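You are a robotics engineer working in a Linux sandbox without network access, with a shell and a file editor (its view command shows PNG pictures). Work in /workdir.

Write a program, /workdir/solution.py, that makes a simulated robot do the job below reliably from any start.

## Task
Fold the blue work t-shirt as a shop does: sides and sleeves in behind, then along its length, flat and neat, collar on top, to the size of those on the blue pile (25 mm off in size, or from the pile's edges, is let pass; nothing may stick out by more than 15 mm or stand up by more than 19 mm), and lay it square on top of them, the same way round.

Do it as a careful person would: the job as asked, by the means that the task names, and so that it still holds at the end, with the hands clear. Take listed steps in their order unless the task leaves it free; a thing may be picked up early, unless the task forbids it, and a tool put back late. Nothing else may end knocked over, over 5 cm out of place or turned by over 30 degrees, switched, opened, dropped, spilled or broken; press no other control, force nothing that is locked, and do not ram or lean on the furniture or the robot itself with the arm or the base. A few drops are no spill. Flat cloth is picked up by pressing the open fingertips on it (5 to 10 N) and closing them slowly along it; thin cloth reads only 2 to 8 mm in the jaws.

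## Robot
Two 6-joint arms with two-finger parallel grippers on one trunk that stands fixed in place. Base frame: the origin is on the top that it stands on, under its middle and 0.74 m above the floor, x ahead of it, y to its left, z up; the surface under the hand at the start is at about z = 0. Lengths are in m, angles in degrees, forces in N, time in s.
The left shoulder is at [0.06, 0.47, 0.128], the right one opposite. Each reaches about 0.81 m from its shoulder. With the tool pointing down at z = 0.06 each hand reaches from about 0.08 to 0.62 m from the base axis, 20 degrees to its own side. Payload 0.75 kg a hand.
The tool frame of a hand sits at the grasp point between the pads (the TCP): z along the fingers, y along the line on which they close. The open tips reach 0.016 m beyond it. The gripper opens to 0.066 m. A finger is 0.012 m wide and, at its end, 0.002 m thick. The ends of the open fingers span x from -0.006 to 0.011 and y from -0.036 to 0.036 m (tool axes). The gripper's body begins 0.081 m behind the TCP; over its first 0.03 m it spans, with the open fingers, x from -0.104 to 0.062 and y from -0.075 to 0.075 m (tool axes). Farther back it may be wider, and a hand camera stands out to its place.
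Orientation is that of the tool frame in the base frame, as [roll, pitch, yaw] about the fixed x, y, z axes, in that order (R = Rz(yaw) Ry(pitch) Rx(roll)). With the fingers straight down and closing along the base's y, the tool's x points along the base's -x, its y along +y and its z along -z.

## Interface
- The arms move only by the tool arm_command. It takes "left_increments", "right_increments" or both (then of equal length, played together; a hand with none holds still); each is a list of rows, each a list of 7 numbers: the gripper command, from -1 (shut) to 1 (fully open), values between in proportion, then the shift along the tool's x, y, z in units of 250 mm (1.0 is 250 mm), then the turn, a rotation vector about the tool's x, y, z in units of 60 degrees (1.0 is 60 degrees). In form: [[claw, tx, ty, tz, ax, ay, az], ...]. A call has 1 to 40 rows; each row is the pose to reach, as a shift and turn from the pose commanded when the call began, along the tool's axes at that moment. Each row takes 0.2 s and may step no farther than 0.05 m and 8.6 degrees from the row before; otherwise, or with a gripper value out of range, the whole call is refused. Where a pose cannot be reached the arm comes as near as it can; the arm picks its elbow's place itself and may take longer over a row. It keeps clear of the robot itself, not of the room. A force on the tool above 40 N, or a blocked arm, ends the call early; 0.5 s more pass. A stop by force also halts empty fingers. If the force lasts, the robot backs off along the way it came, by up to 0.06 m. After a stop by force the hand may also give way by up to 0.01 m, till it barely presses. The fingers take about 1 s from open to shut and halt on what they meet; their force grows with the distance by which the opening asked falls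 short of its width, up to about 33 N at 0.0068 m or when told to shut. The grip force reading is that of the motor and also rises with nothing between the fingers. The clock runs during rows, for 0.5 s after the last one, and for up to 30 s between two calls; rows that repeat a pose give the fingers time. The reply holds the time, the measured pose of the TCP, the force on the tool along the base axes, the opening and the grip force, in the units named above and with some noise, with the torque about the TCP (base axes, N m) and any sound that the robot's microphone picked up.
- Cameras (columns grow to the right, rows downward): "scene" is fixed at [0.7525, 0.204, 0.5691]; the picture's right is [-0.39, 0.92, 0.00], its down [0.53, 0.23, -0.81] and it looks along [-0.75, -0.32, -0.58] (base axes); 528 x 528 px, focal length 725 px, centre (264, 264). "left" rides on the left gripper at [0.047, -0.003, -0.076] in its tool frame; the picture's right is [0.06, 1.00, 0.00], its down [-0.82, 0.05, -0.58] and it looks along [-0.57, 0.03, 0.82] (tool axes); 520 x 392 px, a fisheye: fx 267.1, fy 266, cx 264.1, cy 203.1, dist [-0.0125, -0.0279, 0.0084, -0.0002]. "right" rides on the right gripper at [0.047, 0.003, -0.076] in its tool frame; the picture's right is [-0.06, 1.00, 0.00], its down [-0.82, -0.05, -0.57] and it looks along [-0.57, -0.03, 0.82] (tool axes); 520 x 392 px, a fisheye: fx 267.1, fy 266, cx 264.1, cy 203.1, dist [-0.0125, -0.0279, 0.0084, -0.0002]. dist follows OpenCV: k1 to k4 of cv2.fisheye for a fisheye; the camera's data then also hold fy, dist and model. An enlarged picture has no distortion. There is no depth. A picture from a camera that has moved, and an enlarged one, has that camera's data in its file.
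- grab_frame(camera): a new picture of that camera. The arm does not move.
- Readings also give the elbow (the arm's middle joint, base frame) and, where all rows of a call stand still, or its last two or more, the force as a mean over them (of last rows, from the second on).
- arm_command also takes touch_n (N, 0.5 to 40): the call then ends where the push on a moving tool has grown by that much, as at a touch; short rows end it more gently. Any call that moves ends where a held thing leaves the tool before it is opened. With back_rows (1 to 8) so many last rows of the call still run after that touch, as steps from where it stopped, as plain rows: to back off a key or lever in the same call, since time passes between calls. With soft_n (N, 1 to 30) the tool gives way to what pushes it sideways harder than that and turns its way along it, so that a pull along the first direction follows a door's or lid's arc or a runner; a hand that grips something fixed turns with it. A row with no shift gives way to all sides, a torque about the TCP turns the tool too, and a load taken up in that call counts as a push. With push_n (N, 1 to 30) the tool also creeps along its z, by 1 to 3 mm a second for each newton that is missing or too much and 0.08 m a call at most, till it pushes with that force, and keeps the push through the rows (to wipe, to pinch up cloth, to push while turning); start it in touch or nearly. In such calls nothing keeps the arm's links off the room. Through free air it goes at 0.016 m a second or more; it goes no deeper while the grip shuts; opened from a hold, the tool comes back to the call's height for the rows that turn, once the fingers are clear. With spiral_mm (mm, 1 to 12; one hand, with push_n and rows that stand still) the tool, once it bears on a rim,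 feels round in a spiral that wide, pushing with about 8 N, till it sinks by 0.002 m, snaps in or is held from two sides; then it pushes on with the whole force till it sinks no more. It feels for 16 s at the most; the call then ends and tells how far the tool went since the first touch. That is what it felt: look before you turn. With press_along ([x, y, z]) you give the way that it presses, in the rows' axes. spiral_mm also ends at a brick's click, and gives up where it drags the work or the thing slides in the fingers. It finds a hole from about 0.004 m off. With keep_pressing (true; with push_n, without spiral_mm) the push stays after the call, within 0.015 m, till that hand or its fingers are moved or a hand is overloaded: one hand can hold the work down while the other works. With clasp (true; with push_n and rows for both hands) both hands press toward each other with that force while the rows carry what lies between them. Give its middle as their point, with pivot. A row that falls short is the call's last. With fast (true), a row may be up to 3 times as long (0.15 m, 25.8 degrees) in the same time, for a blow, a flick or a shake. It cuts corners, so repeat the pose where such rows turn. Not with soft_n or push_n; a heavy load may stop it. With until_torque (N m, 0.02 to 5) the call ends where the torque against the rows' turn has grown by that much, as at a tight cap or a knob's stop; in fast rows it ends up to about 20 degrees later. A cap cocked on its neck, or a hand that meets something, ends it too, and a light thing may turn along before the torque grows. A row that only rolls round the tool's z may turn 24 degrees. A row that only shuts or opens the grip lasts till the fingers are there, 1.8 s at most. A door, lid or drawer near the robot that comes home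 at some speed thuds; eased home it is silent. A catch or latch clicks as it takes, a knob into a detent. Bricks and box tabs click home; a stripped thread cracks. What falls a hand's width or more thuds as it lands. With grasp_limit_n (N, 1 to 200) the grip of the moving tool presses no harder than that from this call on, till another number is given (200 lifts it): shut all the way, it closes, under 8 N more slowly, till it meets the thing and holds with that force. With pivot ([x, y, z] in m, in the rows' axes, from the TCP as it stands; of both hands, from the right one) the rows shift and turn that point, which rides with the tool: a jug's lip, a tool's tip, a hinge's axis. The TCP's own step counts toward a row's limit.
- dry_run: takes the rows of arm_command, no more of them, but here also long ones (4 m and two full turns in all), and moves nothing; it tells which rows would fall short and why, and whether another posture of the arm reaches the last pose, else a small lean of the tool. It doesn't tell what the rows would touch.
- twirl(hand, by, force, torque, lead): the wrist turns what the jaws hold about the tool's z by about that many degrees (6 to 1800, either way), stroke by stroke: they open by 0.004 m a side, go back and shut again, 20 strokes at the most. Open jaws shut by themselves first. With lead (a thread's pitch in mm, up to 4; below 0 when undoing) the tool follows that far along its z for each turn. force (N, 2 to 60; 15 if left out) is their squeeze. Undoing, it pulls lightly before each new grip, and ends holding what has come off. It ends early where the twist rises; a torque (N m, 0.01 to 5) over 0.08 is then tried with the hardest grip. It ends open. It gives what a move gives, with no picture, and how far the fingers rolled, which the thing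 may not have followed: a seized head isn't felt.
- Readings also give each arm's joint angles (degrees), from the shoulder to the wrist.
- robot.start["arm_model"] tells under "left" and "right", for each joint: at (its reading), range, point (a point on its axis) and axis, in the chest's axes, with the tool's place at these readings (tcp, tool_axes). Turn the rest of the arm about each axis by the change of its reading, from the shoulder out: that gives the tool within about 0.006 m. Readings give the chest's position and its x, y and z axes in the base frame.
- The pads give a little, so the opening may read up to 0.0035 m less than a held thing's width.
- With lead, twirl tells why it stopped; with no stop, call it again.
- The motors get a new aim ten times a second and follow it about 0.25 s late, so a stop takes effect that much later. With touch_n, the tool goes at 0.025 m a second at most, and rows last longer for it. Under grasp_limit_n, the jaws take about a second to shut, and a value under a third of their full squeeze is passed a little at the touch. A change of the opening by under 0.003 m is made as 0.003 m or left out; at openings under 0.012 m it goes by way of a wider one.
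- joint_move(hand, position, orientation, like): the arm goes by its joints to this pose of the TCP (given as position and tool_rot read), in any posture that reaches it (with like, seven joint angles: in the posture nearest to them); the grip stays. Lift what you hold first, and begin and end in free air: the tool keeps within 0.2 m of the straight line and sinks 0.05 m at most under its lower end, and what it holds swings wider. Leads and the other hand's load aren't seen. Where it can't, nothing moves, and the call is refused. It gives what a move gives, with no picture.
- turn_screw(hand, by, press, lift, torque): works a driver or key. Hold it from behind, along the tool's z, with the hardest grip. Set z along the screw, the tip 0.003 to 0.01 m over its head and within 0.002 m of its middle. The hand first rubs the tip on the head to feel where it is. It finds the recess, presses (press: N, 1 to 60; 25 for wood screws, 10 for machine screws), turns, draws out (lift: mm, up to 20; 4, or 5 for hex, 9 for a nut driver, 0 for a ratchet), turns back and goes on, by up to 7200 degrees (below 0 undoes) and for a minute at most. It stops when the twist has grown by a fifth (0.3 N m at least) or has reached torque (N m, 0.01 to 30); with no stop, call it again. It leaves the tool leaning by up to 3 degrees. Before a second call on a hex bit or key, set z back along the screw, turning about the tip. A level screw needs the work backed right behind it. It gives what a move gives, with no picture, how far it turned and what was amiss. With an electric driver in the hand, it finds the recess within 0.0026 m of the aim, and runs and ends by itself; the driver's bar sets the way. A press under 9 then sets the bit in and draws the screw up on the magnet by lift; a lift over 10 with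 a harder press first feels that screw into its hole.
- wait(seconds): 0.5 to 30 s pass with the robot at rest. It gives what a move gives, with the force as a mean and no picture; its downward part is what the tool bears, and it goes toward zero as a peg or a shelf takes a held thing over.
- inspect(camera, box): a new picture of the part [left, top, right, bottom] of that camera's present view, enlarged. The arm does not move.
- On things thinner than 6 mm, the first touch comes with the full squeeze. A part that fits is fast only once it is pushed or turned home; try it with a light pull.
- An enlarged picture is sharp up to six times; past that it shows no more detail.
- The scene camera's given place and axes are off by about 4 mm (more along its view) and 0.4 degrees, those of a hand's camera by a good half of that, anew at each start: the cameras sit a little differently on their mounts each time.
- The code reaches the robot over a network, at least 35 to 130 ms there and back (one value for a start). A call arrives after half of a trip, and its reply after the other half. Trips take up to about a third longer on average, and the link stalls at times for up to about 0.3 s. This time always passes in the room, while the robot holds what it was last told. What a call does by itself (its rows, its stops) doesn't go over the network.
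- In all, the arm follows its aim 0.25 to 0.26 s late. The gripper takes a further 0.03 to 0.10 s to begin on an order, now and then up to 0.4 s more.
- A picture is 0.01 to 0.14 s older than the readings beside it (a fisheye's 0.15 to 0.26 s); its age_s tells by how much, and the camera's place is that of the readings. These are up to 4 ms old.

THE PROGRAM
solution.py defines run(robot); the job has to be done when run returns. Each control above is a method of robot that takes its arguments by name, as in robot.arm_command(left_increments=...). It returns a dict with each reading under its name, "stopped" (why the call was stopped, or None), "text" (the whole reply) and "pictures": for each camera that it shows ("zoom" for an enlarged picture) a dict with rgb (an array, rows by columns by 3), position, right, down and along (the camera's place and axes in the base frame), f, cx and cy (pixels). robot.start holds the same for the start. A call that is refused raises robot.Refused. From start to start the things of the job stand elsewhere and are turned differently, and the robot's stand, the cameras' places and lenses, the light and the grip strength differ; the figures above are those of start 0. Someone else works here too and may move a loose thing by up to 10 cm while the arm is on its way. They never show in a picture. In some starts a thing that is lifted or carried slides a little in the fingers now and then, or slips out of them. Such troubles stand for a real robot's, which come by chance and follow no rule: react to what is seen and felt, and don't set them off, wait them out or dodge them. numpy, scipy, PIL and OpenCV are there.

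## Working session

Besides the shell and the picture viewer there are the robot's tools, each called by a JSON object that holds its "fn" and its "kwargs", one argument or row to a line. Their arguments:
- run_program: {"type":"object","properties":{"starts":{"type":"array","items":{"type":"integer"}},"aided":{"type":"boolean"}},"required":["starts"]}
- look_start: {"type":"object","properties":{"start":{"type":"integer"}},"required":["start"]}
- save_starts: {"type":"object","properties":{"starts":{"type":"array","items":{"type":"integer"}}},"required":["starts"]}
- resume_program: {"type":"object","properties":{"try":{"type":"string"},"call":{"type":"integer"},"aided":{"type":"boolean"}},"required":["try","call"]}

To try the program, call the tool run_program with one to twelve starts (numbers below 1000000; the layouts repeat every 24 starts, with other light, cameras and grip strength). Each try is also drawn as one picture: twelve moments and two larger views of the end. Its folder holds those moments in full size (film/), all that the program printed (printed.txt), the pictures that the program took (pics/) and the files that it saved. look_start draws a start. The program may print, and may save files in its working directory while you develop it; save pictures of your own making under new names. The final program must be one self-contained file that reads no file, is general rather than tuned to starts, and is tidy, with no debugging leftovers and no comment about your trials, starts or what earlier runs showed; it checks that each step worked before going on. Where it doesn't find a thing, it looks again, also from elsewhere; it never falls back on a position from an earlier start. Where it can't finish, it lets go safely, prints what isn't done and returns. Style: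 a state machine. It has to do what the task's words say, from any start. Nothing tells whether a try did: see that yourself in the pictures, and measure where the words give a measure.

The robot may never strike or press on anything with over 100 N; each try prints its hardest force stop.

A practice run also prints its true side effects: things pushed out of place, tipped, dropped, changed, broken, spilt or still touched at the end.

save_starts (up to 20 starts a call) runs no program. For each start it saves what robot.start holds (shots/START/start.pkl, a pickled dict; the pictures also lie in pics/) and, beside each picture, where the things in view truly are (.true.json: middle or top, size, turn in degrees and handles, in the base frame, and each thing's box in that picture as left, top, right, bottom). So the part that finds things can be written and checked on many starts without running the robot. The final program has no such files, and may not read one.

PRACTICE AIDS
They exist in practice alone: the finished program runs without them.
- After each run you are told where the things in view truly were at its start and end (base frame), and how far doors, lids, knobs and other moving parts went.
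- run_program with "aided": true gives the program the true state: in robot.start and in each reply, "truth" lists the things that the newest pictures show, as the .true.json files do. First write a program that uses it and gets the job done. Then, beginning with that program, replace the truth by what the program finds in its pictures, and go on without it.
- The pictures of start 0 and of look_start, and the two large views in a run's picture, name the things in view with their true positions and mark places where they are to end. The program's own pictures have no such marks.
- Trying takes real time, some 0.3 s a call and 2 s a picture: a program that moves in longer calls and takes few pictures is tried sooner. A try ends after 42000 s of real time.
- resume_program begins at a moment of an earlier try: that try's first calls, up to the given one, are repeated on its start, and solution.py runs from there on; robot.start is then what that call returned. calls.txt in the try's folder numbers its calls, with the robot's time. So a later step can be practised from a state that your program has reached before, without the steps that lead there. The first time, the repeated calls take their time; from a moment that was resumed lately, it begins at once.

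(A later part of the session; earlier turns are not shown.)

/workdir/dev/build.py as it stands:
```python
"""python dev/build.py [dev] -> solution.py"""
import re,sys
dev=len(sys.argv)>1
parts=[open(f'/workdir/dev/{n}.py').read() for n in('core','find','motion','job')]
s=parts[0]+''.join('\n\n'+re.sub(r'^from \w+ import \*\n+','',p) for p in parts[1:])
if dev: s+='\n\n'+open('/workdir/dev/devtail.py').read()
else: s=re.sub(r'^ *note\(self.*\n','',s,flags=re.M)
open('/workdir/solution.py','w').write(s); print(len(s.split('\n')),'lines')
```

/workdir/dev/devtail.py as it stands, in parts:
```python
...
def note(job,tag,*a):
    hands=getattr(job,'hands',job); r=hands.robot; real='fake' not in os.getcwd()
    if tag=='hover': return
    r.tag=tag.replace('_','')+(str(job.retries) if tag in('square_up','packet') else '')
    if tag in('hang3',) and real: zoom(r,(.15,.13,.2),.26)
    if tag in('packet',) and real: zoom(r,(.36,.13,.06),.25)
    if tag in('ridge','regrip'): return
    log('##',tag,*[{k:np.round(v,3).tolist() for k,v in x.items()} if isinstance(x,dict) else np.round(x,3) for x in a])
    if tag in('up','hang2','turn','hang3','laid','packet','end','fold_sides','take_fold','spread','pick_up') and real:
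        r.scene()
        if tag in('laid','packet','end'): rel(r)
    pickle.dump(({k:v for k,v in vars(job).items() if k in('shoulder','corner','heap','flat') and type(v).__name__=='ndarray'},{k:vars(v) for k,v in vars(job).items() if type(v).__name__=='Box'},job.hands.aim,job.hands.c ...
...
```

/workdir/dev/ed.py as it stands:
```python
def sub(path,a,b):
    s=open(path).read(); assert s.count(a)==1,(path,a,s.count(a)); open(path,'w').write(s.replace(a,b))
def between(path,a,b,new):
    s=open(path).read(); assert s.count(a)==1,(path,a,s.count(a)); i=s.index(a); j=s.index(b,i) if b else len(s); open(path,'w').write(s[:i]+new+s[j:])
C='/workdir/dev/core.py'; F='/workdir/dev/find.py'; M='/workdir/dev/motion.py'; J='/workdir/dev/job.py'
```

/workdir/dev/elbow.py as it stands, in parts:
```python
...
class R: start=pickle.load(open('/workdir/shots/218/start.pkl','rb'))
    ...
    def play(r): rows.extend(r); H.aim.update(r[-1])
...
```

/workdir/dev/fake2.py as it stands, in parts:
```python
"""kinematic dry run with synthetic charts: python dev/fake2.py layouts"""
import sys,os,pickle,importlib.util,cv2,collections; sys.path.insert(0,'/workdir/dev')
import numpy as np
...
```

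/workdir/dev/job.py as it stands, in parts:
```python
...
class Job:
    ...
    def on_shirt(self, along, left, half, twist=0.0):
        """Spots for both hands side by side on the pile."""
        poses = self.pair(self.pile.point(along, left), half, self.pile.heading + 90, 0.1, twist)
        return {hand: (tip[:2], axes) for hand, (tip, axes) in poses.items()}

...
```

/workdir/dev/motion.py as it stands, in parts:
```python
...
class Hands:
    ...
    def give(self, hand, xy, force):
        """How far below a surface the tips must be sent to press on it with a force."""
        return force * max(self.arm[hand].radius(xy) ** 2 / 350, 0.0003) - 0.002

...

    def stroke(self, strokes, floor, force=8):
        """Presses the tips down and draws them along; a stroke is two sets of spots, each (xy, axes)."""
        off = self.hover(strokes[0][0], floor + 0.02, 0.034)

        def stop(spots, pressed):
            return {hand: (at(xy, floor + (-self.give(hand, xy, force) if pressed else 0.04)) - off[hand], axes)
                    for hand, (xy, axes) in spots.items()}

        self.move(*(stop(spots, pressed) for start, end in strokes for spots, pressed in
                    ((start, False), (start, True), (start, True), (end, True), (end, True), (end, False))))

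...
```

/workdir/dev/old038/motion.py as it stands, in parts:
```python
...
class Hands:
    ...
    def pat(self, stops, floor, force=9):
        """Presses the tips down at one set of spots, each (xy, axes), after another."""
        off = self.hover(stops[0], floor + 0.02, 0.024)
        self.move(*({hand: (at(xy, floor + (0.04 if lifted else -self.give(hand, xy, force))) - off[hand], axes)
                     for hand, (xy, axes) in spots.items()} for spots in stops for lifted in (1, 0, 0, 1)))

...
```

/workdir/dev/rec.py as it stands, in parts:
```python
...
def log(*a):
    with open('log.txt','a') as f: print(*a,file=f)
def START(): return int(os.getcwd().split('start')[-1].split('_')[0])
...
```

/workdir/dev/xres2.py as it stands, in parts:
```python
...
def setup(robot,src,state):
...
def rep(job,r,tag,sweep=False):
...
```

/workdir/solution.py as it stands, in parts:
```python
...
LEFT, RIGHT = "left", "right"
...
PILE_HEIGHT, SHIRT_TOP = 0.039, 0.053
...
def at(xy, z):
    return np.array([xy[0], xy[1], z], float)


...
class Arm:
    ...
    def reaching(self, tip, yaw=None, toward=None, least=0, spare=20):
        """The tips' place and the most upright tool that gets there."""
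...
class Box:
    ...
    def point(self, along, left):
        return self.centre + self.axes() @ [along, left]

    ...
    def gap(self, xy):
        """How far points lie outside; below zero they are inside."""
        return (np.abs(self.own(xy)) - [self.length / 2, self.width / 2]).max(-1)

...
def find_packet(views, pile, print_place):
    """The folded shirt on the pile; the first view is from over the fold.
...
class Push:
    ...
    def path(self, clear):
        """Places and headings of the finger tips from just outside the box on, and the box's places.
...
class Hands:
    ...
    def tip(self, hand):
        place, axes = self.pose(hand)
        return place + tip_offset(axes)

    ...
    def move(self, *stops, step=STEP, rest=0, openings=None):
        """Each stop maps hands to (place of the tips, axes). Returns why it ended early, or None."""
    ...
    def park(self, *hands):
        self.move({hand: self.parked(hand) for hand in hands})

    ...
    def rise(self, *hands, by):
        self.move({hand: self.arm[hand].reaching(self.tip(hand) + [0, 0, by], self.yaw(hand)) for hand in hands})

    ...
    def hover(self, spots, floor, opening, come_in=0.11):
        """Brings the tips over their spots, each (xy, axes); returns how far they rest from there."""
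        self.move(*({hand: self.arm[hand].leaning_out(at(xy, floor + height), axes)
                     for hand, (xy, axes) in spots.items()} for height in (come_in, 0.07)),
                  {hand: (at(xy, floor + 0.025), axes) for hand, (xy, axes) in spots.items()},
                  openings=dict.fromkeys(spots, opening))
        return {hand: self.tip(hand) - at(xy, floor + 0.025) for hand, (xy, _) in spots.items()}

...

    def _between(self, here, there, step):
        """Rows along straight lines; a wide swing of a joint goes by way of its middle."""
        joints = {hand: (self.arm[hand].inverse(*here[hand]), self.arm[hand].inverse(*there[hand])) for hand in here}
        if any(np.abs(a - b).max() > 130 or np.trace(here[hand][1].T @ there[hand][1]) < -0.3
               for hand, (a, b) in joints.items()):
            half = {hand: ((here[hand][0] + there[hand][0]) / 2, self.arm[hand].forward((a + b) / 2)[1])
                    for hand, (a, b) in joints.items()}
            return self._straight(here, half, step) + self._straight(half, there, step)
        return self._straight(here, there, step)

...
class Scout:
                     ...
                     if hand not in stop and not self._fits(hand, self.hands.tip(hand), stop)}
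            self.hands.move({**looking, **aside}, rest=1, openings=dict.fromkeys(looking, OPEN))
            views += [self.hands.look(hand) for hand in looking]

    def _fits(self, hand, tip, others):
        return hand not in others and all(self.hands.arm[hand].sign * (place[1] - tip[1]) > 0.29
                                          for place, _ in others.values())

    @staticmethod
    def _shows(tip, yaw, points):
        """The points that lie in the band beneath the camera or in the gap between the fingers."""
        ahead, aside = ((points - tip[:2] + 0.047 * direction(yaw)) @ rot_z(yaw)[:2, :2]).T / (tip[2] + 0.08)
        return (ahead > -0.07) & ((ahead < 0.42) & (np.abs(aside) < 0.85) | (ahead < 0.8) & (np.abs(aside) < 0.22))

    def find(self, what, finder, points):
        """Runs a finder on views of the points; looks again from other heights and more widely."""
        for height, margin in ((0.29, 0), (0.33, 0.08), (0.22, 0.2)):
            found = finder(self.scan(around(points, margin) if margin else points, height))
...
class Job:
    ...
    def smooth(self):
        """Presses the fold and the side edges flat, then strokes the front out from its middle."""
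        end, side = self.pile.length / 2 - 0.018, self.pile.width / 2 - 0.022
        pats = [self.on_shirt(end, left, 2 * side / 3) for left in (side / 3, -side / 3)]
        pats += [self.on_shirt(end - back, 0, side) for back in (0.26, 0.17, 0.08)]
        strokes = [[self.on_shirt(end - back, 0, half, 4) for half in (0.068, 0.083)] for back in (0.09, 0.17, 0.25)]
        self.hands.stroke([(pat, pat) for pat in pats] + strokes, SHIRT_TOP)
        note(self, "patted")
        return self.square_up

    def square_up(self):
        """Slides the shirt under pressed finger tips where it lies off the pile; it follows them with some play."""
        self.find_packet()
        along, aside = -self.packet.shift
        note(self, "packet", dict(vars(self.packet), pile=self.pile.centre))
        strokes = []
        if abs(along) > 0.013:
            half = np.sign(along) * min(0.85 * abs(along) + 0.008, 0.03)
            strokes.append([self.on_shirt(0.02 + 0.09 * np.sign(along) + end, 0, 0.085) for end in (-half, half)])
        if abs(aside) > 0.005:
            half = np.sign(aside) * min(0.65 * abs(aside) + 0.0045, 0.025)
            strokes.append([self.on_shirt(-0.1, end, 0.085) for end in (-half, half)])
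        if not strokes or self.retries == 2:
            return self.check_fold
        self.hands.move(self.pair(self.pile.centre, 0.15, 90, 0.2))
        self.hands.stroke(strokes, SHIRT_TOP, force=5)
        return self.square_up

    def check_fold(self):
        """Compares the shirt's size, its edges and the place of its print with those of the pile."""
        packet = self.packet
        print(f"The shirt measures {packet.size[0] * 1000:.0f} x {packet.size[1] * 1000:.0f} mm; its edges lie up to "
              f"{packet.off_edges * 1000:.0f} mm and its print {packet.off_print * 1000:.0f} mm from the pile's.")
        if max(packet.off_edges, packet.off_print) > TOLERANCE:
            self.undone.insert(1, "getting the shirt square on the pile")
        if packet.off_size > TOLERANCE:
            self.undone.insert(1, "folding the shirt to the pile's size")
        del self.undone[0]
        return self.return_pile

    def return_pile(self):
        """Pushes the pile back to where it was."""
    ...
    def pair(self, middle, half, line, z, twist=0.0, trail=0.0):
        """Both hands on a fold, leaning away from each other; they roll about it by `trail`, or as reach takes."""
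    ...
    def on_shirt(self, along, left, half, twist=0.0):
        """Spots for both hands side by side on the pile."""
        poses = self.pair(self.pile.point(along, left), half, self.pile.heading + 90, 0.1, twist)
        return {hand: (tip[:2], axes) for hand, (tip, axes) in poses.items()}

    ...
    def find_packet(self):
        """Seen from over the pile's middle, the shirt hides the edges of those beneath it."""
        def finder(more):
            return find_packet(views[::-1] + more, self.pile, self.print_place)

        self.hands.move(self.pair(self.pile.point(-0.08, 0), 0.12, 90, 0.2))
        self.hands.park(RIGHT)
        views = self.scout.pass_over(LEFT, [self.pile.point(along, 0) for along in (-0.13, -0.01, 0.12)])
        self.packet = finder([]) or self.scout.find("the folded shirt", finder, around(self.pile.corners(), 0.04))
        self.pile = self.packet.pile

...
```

View /workdir/viz/s.png

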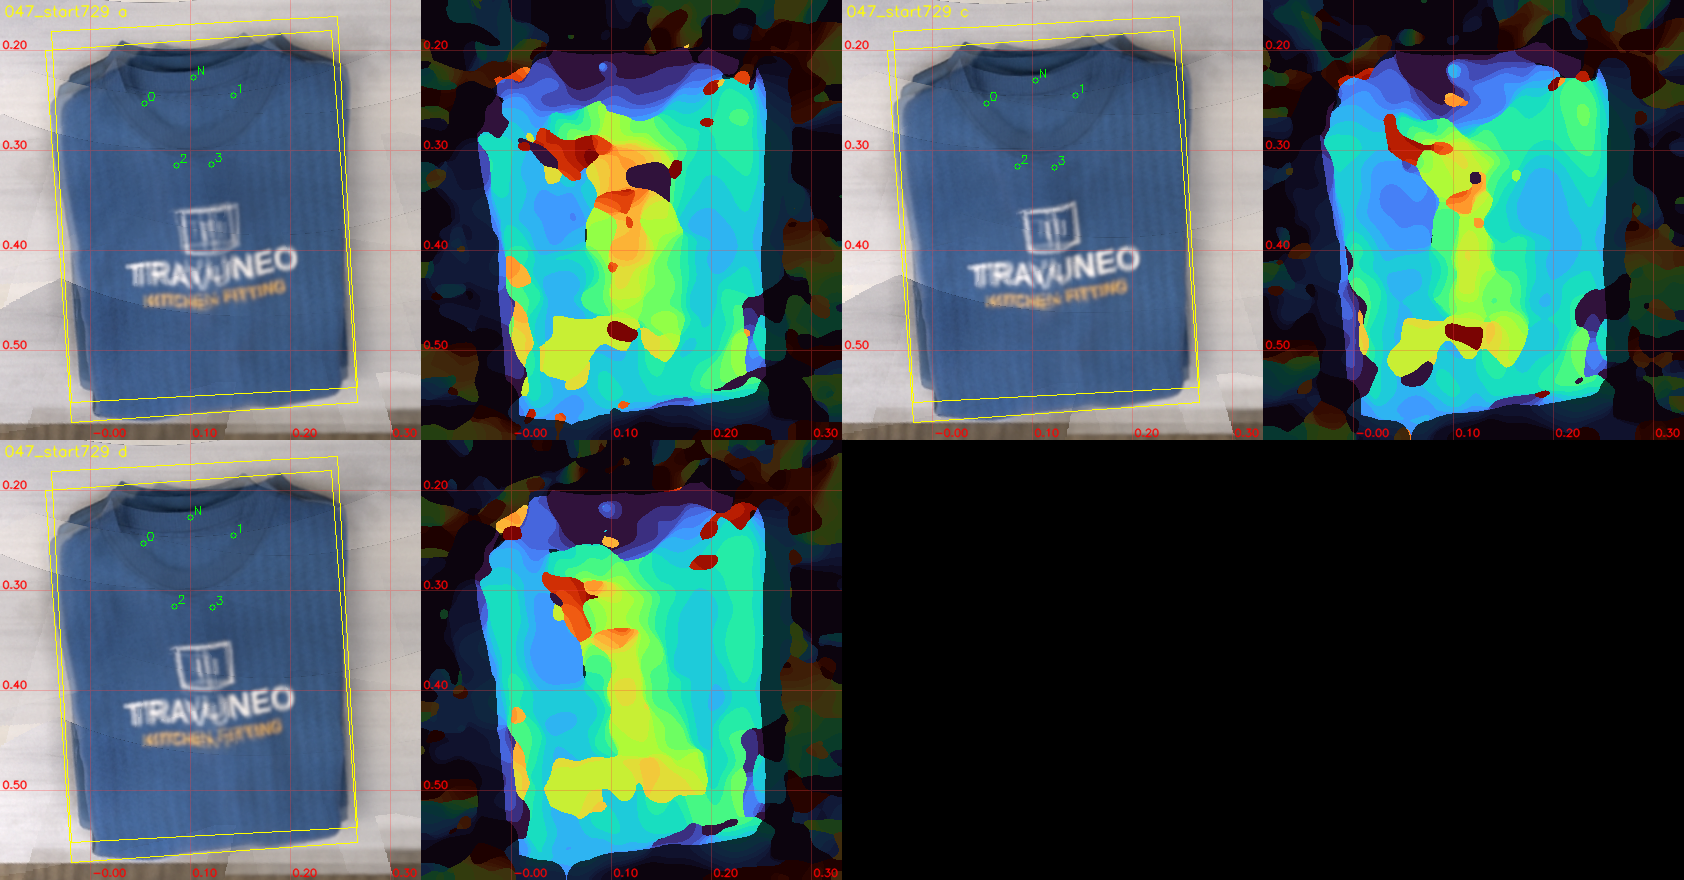

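```bash
cd /workdir; python - <<'E'
import sys; sys.path.insert(0,'/workdir/dev')
from ed import *
between(J,'    def square_up(self):','    def check_fold','''    def square_up(self):
        """Slides the shirt under pressed finger tips where it lies off the pile; it follows them with some play."""
        self.find_packet()
        along, aside = -self.packet.shift
        note(self, "packet", dict(vars(self.packet), pile=self.pile.centre))
        if self.retries == 3 or abs(along) < 0.013 and abs(aside) < 0.005 + 0.002 * self.retries:
            return self.flatten
        self.hands.move(self.pair(self.pile.centre, 0.15, 90, 0.2))
        if abs(along) >= 0.013:
            middle, half = 0.02 + 0.08 * np.sign(along), np.sign(along) * min(0.55 * abs(along) + 0.007, 0.03)
            stroke = self.on_shirt(middle - half, 0, 0.078), self.on_shirt(middle + half, 0, 0.091)
        else:
            half = np.sign(aside) * min(0.65 * abs(aside) + 0.0045, 0.025)
            stroke = self.on_shirt(-0.1, -half, 0.082), self.on_shirt(-0.1, half, 0.086)
        self.hands.stroke([stroke], SHIRT_TOP, force=5)
        return self.square_up

    def flatten(self):
        """Pats down the rolls at the sides, and the middle, where the sleeves lie on each other."""
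        self.hands.move(self.pair(self.pile.centre, 0.15, 90, 0.2))
        self.hands.pat([self.on_shirt(along, 0, self.pile.width / 2 - 0.03 - 0.05 * along)
                        for along in (0.135, 0.075, 0.015, -0.045)], SHIRT_TOP)
        note(self, "rolls")
        self.clear_right_hand()
        spots = [self.pile.point(along, 0) for along in (0.09, 0.03, -0.03, -0.09)]
        spots += [self.pile.point(along, left) for along in (-0.065, 0.0, 0.065) for left in (-0.03, 0.03)]
        self.hands.pat([{LEFT: (xy, self.arm[LEFT].reaching(at(xy, SHIRT_TOP), -90, spare=26)[1])} for xy in spots],
                       SHIRT_TOP)
        return self.check_fold

''')
sub(J,'''        packet = self.packet
''','''        self.find_packet()
        packet = self.packet
        note(self, "final", dict(vars(packet), pile=self.pile.centre))
''')
sub(J,'''        self.hands.move(self.pair(self.pile.point(-0.08, 0), 0.12, 90, 0.2))
        self.hands.park(RIGHT)
''','''        self.clear_right_hand()
''')
sub(J,'''    @staticmethod
    def resting_place''','''    def clear_right_hand(self):
        """Lifts the right hand away if it is over the pile."""
        if self.pile.gap(self.hands.tip(RIGHT)[:2]) < 0.1:
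            self.hands.move(self.pair(self.pile.point(-0.08, 0), 0.12, 90, 0.2))
            self.hands.park(RIGHT)

    @staticmethod
    def resting_place''')
sub(J,'''        self.hands.stroke([(pat, pat) for pat in pats] + strokes, SHIRT_TOP)
''','''        self.hands.pat(pats, SHIRT_TOP)
        self.hands.stroke(strokes, SHIRT_TOP)
''')
sub(M,'''    def _between(self''','''    def pat(self, pats, floor):
        self.stroke([(spots, spots) for spots in pats], floor)

    def _between(self''')
s=open('dev/devtail.py').read()
s=s.replace("if tag in('packet',) and real","if tag in('final',) and real").replace("'laid','packet','end'","'laid','packet','final','rolls','end'")
open('dev/devtail.py','w').write(s)
E
python dev/build.py dev; python dev/fake2.py 9 14;  cat dev/xres2.py >> solution.py; cat >> solution.py <<'E'
def run(robot):
    n=START(); job,r=setup(robot,f'044_start{n}',{729:'s127_patted',734:'s165_patted'}[n]); job.survey=job.square_up
    job.return_pile=lambda:rep(job,r,'z',True); job.return_pile.__name__='z'; job.run()
E
```

```text
1556 lines
The shirt measures 356 x 283 mm; its edges lie up to 15 mm and its print 0 mm from the pile's.
Done.
== 9 time 280.4 calls 117 looks 56 pushes 7
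    rolls   call 85 jump left [ 38.  26.  59.   5.  93. -51.] [ 40.  42.  31.   1. 106. -50.] [0.47 0.13 0.2 ]
The shirt measures 346 x 278 mm; its edges lie up to 12 mm and its print 0 mm from the pile's.
Done.
== 14 time 286.6 calls 125 looks 59 pushes 3
```

{"fn": "resume_program", "kwargs": {
  "try": "044_start729",
  "call": 127,
  "aided": true
}}

```text
start 729: the program ran to its end; ended at 299 s after 59 calls; force stops 0; side effects: crew pile was pushed out of place; picture: runs/048_start729/film.png
truly, at the start (base frame, m): blue work t-shirt middle [0.347, 0.067, 0.021], its own corners (two of the hem, then the upper outer ends) [[0.515, 0.299, 0.012], [0.488, 0.137, 0.002], [0.326, -0.121, 0.008], [0.347, 0.141, 0.035]], the middle of its top edge [0.361, -0.133, 0.002], 23% lying open; folded blue work t-shirt middle [0.376, 0.541, 0.029], turned 92.0 degrees; folded blue work t-shirt middle [0.36, 0.535, 0.009], turned 90.0 degrees
truly, at the end (base frame, m): blue work t-shirt middle [0.396, 0.114, 0.051], its own corners (two of the hem, then the upper outer ends) [[0.253, 0.049, 0.046], [0.245, 0.142, 0.045], [0.314, 0.084, 0.058], [0.313, 0.119, 0.061]], the middle of its top edge [0.225, 0.096, 0.041], 28% lying open; folded blue work t-shirt middle [0.376, 0.112, 0.029], turned 94.0 degrees; folded blue work t-shirt middle [0.359, 0.114, 0.009], turned 93.0 degrees
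The shirt measures 380 x 298 mm; its edges lie up to 9 mm and its print 2 mm from the pile's.
Not done: pile back
```

{"fn": "resume_program", "kwargs": {
  "try": "044_start734",
  "call": 165,
  "aided": true
}}

```text
start 734: the program ran to its end; ended at 355 s after 59 calls; force stops 0; side effects: crew pile was pushed out of place; picture: runs/049_start734/film.png
truly, at the start (base frame, m): blue work t-shirt middle [0.347, -0.236, 0.021], its own corners (two of the hem, then the upper outer ends) [[0.593, -0.089, 0.012], [0.504, -0.227, 0.002], [0.254, -0.4, 0.008], [0.376, -0.168, 0.035]], the middle of its top edge [0.282, -0.426, 0.002], 23% lying open; folded blue work t-shirt middle [0.319, 0.23, 0.029], turned 85.0 degrees; folded blue work t-shirt middle [0.302, 0.233, 0.009], turned 82.0 degrees
truly, at the end (base frame, m): blue work t-shirt middle [0.405, 0.124, 0.05], its own corners (two of the hem, then the upper outer ends) [[0.267, 0.03, 0.047], [0.252, 0.148, 0.047], [0.319, 0.126, 0.044], [0.325, 0.133, 0.055]], the middle of its top edge [0.23, 0.119, 0.041], 27% lying open; folded blue work t-shirt middle [0.408, 0.117, 0.029], turned 93.0 degrees; folded blue work t-shirt middle [0.385, 0.121, 0.009], turned 91.0 degrees
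The shirt measures 366 x 289 mm; its edges lie up to 9 mm and its print 12 mm from the pile's.
Not done: pile back
```

```bash
cd /workdir; grep -hE "REL|## packet|## final" runs/04[89]_*/log.txt | sed -e 's/own (.*quad/quad/' | cut -c1-220; python dev/height.py 048,049 z 2
```

```text
## packet {'pile': [0.375, 0.116], 'size': [0.383, 0.295], 'off_size': 0.01, 'off_edges': 0.01, 'off_print': 0.006, 'shift': [0.01, 0.006]}
   REL packet0 slab [0.376, 0.111, 0.029] 94.0 low [0.359, 0.114, 0.009] 93.0 N (-149,2) M (20,3) quad (185,-121) (176,124) (-142,154) (-131,-138) top 0.08
## packet {'pile': [0.375, 0.116], 'size': [0.382, 0.296], 'off_size': 0.009, 'off_edges': 0.01, 'off_print': 0.003, 'shift': [0.007, 0.003]}
   REL packet1 slab [0.376, 0.111, 0.029] 94.0 low [0.359, 0.114, 0.009] 93.0 N (-151,-4) M (20,1) quad (185,-121) (176,124) (-143,149) (-130,-144) top 0.082
   REL rolls slab [0.376, 0.112, 0.029] 94.0 low [0.359, 0.114, 0.009] 93.0 N (-151,-5) M (20,0) quad (185,-124) (174,123) (-144,148) (-128,-146) top 0.081
## final {'pile': [0.375, 0.116], 'size': [0.38, 0.298], 'off_size': 0.01, 'off_edges': 0.009, 'off_print': 0.002, 'shift': [0.006, 0.003]}
   REL final slab [0.376, 0.112, 0.029] 94.0 low [0.359, 0.114, 0.009] 93.0 N (-151,-5) M (20,0) quad (185,-124) (174,123) (-144,148) (-128,-146) top 0.08
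   REL z slab [0.376, 0.112, 0.029] 94.0 low [0.359, 0.114, 0.009] 93.0 N (-151,-5) M (20,0) quad (185,-124) (174,123) (-144,148) (-128,-146) top 0.08
## packet {'pile': [0.41, 0.119], 'size': [0.369, 0.287], 'off_size': 0.004, 'off_edges': 0.023, 'off_print': 0.041, 'shift': [-0.037, -0.001]}
   REL packet0 slab [0.408, 0.117, 0.029] 93.0 low [0.385, 0.121, 0.009] 91.0 N (-193,12) M (-26,4) quad (130,-121) (134,132) (-195,134) (-182,-133) top 0.077
## packet {'pile': [0.41, 0.119], 'size': [0.366, 0.287], 'off_size': 0.004, 'off_edges': 0.009, 'off_print': 0.012, 'shift': [-0.004, -0.003]}
   REL packet1 slab [0.408, 0.117, 0.029] 93.0 low [0.385, 0.121, 0.009] 91.0 N (-179,13) M (-2,8) quad (157,-115) (160,138) (-170,135) (-151,-133) top 0.078
   REL rolls slab [0.408, 0.117, 0.029] 93.0 low [0.385, 0.121, 0.009] 91.0 N (-179,13) M (-2,7) quad (152,-119) (159,138) (-169,137) (-150,-135) top 0.079
## final {'pile': [0.41, 0.119], 'size': [0.366, 0.289], 'off_size': 0.006, 'off_edges': 0.009, 'off_print': 0.012, 'shift': [-0.008, -0.002]}
   REL final slab [0.408, 0.117, 0.029] 93.0 low [0.385, 0.121, 0.009] 91.0 N (-177,11) M (-2,7) quad (152,-119) (159,138) (-169,137) (-150,-135) top 0.075
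   REL z slab [0.408, 0.117, 0.029] 93.0 low [0.385, 0.121, 0.009] 91.0 N (-177,11) M (-2,7) quad (152,-119) (159,138) (-169,137) (-150,-135) top 0.075
height pct [0.002 0.014 0.016 0.02  0.034 0.048] conf 0.37254363
height pct [0.    0.016 0.02  0.022 0.03  0.034] conf 0.37891057
```

View /workdir/viz/s.png

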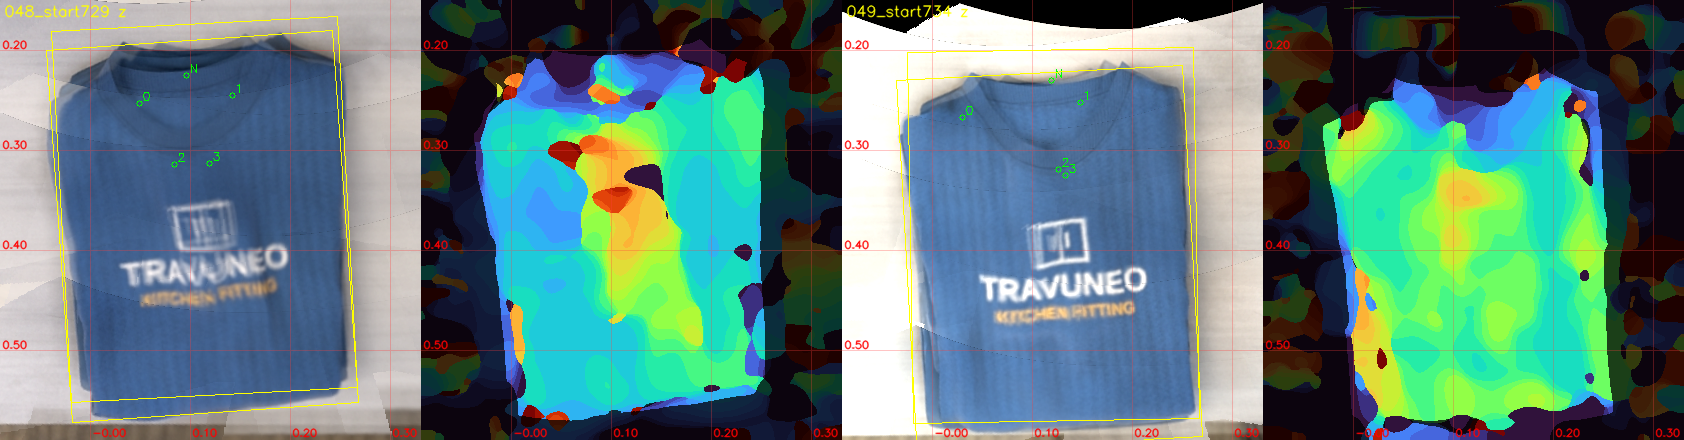

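```bash
cd /workdir; python dev/build.py dev; cat dev/xres2.py >> solution.py; cat >> solution.py <<'E'
def run(robot):
    job,r=setup(robot,'044_start729','s127_patted'); H=job.hands; P=job.pile
    job.square_up(); job.clear_right_hand(); rep(job,r,'a')
    one=lambda a,l:{LEFT:(P.point(a,l),job.arm[LEFT].reaching(at(P.point(a,l),.05),-90,spare=26)[1])}
    off=H.hover(one(-.06,0),SHIRT_TOP+.02,.034)[LEFT]; log('off',off); xy,A=one(-.06,0)[LEFT]
    for z in(.05,.046,.042): H.move({LEFT:(at(xy,z)-off,A)},rest=1); log('   REL probe',z,H.tip(LEFT),H.reading['left_wrist_force'])
    H.rise(LEFT,by=.06); rep(job,r,'a2')
    H.stroke([(one(a,0),one(a,0)) for a in(-.09,-.03,.03)],SHIRT_TOP,16); rep(job,r,'b')
    H.stroke([(one(a,l),one(a,l)) for a in(-.07,0) for l in(-.03,.03)],SHIRT_TOP,16); H.rise(LEFT,by=.12); rep(job,r,'c')
    H.move(job.pair(P.centre,.18,90,.25))
    H.stroke([[job.on_shirt(a,0,half,8) for half in(.06,.085)] for a in(-.02,-.08)],SHIRT_TOP); job.clear_right_hand(); rep(job,r,'d')
    H.stroke([(one(a,0),one(a,0)) for a in(-.09,-.03,.03)],SHIRT_TOP,16); H.rise(LEFT,by=.12);  rep(job,r,'e',True)
E
```

```text
1556 lines
```

{"fn": "resume_program", "kwargs": {
  "try": "044_start729",
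  "call": 127,
  "aided": true
}}

```text
start 729: the program ran to its end; ended at 293 s after 62 calls; force stops 0; side effects: crew pile was pushed out of place; picture: runs/050_start729/film.png
truly, at the start (base frame, m): blue work t-shirt middle [0.347, 0.067, 0.021], its own corners (two of the hem, then the upper outer ends) [[0.515, 0.299, 0.012], [0.488, 0.137, 0.002], [0.326, -0.121, 0.008], [0.347, 0.141, 0.035]], the middle of its top edge [0.361, -0.133, 0.002], 23% lying open; folded blue work t-shirt middle [0.376, 0.541, 0.029], turned 92.0 degrees; folded blue work t-shirt middle [0.36, 0.535, 0.009], turned 90.0 degrees
truly, at the end (base frame, m): blue work t-shirt middle [0.396, 0.113, 0.05], its own corners (two of the hem, then the upper outer ends) [[0.253, 0.05, 0.045], [0.245, 0.142, 0.045], [0.316, 0.083, 0.055], [0.318, 0.123, 0.053]], the middle of its top edge [0.226, 0.094, 0.041], 28% lying open; folded blue work t-shirt middle [0.376, 0.111, 0.029], turned 94.0 degrees; folded blue work t-shirt middle [0.359, 0.114, 0.009], turned 93.0 degrees
```

```bash
cd /workdir; grep -hE "REL|## packet|## final|^off" runs/050_*/log.txt | sed -e 's/slab.* N /N /' | cut -c1-220; python dev/height.py 050 e 2
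```

```text
## packet {'pile': [0.375, 0.116], 'size': [0.382, 0.294], 'off_size': 0.009, 'off_edges': 0.01, 'off_print': 0.006, 'shift': [0.01, 0.006]}
   REL packet0 N (-149,2) M (20,3) own (-126,-48) (-128,41) (-62,-20) (-61,14) quad (185,-121) (176,124) (-142,154) (-131,-138) top 0.08
   REL a N (-151,-4) M (20,1) own (-127,-52) (-128,40) (-63,-21) (-62,13) quad (185,-121) (176,124) (-144,149) (-130,-145) top 0.082
off [0.    0.002 0.01 ]
   REL probe 0.05 [0.318 0.11  0.05 ] [0.5, 0.4, 8.4]
   REL probe 0.046 [0.318 0.109 0.049] [0.9, 0.8, 14.1]
   REL probe 0.042 [0.318 0.109 0.048] [0.1, 0.8, 18.8]
   REL a2 N (-152,-4) M (20,1) own (-126,-52) (-128,40) (-62,-23) (-61,12) quad (185,-121) (176,124) (-143,149) (-130,-145) top 0.077
   REL b N (-149,-4) M (20,1) own (-126,-52) (-127,39) (-61,-22) (-58,13) quad (186,-121) (176,124) (-144,149) (-130,-144) top 0.075
   REL c N (-147,-4) M (20,1) own (-126,-52) (-128,40) (-61,-23) (-58,16) quad (186,-121) (176,124) (-144,149) (-130,-144) top 0.075
   REL d N (-150,-7) M (20,0) own (-127,-52) (-128,40) (-62,-23) (-58,16) quad (186,-121) (176,123) (-145,147) (-130,-148) top 0.074
   REL e N (-150,-6) M (20,0) own (-126,-52) (-128,40) (-61,-23) (-57,16) quad (186,-121) (176,123) (-144,148) (-130,-147) top 0.073
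height pct [0.002 0.012 0.016 0.02  0.028 0.048] conf 0.36843264
```

```bash
cd /workdir; python - <<'E'
import sys; sys.path.insert(0,'/workdir/dev')
from ed import *
between(M,'    def stroke(self','    def _between(self','''    def stroke(self, strokes, floor, force):
        """Presses the tips down and draws them along; a stroke is two sets of spots, each (xy, axes)."""
        def pressed(spots):
            return {hand: (at(xy, floor - self.give(hand, xy, force)) - off[hand], axes)
                    for hand, (xy, axes) in spots.items()}

        def above(spots, height):
            return {hand: (at(xy, floor + height), axes) for hand, (xy, axes) in spots.items()}

        self.hover(strokes[0][0], floor + 0.015, 0.034)
        for index, (start, end) in enumerate(strokes, 1):
            off = {hand: self.tip(hand) - tip for hand, (tip, _) in above(start, 0.04).items()}
            lifted = {hand: (tip + [0, 0, 0.045], axes) for hand, (tip, axes) in pressed(end).items()}
            following = strokes[index][0] if index < len(strokes) else end
            if self.move(*map(pressed, (start, start, end, end)), lifted, above(following, 0.07),
                         above(following, 0.04)):
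                self.hover(following, floor + 0.015, 0.034)

    def pat(self, pats, floor):
        self.stroke([(spots, spots) for spots in pats], floor, 12)

''')
sub(J,'self.hands.stroke(strokes, SHIRT_TOP)','self.hands.stroke(strokes, SHIRT_TOP, force=7)')
between(J,'        spots = [self.pile.point(along, 0) for along in (0.09','        self.hands.pat([{LEFT','''        spots = [self.pile.point(along, 0) for along in (-0.06, -0.095, -0.02, 0.03, 0.085)]
        spots += [self.pile.point(along, left) for along in (0.055, -0.005, -0.065) for left in (-0.03, 0.03)]
''')
sub(J,'min(0.55 * abs(along) + 0.007, 0.03)','min(0.55 * abs(along) + 0.009, 0.032)')
E
python dev/build.py dev; python dev/fake2.py 9 14 0 23; sed -n '/def smooth/,/def return_pile/p' dev/job.py; mkdir -p dev/old051; cp dev/{core,find,motion,job}.py dev/old051/
```

```text
1563 lines
The shirt measures 356 x 283 mm; its edges lie up to 15 mm and its print 0 mm from the pile's.
Done.
== 9 time 297.0 calls 134 looks 56 pushes 7
The shirt measures 346 x 278 mm; its edges lie up to 12 mm and its print 0 mm from the pile's.
Done.
== 14 time 304.6 calls 142 looks 59 pushes 3
The shirt measures 350 x 281 mm; its edges lie up to 26 mm and its print 0 mm from the pile's.
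Not done: getting the shirt square on the pile
== 0 time 285.0 calls 130 looks 55 pushes 3
    smooth   call 69 jump right [ 47.  38.  55.  19.  71. -51.] [ 44.  51.  29.  19.  85. -49.] [0.46 0.   0.14]
The shirt measures 346 x 278 mm; its edges lie up to 22 mm and its print 0 mm from the pile's.
Done.
== 23 time 291.0 calls 134 looks 57 pushes 3
    def smooth(self):
        """Presses the fold and the side edges flat, then strokes the front out from its middle."""
        end, side = self.pile.length / 2 - 0.018, self.pile.width / 2 - 0.022
        pats = [self.on_shirt(end, left, 2 * side / 3) for left in (side / 3, -side / 3)]
        pats += [self.on_shirt(end - back, 0, side) for back in (0.26, 0.17, 0.08)]
        strokes = [[self.on_shirt(end - back, 0, half, 4) for half in (0.068, 0.083)] for back in (0.09, 0.17, 0.25)]
        self.hands.pat(pats, SHIRT_TOP)
        self.hands.stroke(strokes, SHIRT_TOP, force=7)
        note(self, "patted")
        return self.square_up

    def square_up(self):
        """Slides the shirt under pressed finger tips where it lies off the pile; it follows them with some play."""
        self.find_packet()
        along, aside = -self.packet.shift
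        note(self, "packet", dict(vars(self.packet), pile=self.pile.centre))
        if self.retries == 3 or abs(along) < 0.013 and abs(aside) < 0.005 + 0.002 * self.retries:
            return self.flatten
        self.hands.move(self.pair(self.pile.centre, 0.15, 90, 0.2))
        if abs(along) >= 0.013:
            middle, half = 0.02 + 0.08 * np.sign(along), np.sign(along) * min(0.55 * abs(along) + 0.009, 0.032)
            stroke = self.on_shirt(middle - half, 0, 0.078), self.on_shirt(middle + half, 0, 0.091)
        else:
            half = np.sign(aside) * min(0.65 * abs(aside) + 0.0045, 0.025)
            stroke = self.on_shirt(-0.1, -half, 0.082), self.on_shirt(-0.1, half, 0.086)
        self.hands.stroke([stroke], SHIRT_TOP, force=5)
        return self.square_up

    def flatten(self):
        """Pats down the rolls at the sides, and the middle, where the sleeves lie on each other."""
        self.hands.move(self.pair(self.pile.centre, 0.15, 90, 0.2))
        self.hands.pat([self.on_shirt(along, 0, self.pile.width / 2 - 0.03 - 0.05 * along)
                        for along in (0.135, 0.075, 0.015, -0.045)], SHIRT_TOP)
        note(self, "rolls")
        self.clear_right_hand()
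        spots = [self.pile.point(along, 0) for along in (-0.06, -0.095, -0.02, 0.03, 0.085)]
        spots += [self.pile.point(along, left) for along in (0.055, -0.005, -0.065) for left in (-0.03, 0.03)]
        self.hands.pat([{LEFT: (xy, self.arm[LEFT].reaching(at(xy, SHIRT_TOP), -90, spare=26)[1])} for xy in spots],
                       SHIRT_TOP)
        return self.check_fold

    def check_fold(self):
        """Compares the shirt's size, its edges and the place of its print with those of the pile."""
        self.find_packet()
        packet = self.packet
        note(self, "final", dict(vars(packet), pile=self.pile.centre))
        print(f"The shirt measures {packet.size[0] * 1000:.0f} x {packet.size[1] * 1000:.0f} mm; its edges lie up to "
              f"{packet.off_edges * 1000:.0f} mm and its print {packet.off_print * 1000:.0f} mm from the pile's.")
        if max(packet.off_edges, packet.off_print) > TOLERANCE:
            self.undone.insert(1, "getting the shirt square on the pile")
        if packet.off_size > TOLERANCE:
            self.undone.insert(1, "folding the shirt to the pile's size")
        del self.undone[0]
        return self.return_pile

    def return_pile(self):
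```

```bash
cd /workdir; python - <<'E'
import sys; sys.path.insert(0,'/workdir/dev')
from ed import *
sub(J,'half, self.pile.heading + 90, 0.1, twist)','half, self.pile.heading + 90, 0.125, twist)')
E
python dev/build.py dev; python dev/fake2.py 9 14 0 23 4 7 | grep -v "shirt meas"; cp dev/{core,find,motion,job}.py dev/old051/
```

```text
1563 lines
Done.
== 9 time 297.2 calls 134 looks 56 pushes 7
Done.
== 14 time 304.6 calls 142 looks 59 pushes 3
Not done: getting the shirt square on the pile
== 0 time 284.8 calls 130 looks 55 pushes 3
Done.
== 23 time 291.2 calls 134 looks 57 pushes 3
Not done: getting the shirt square on the pile
== 4 time 266.2 calls 119 looks 51 pushes 4
Done.
== 7 time 277.0 calls 127 looks 52 pushes 3
```

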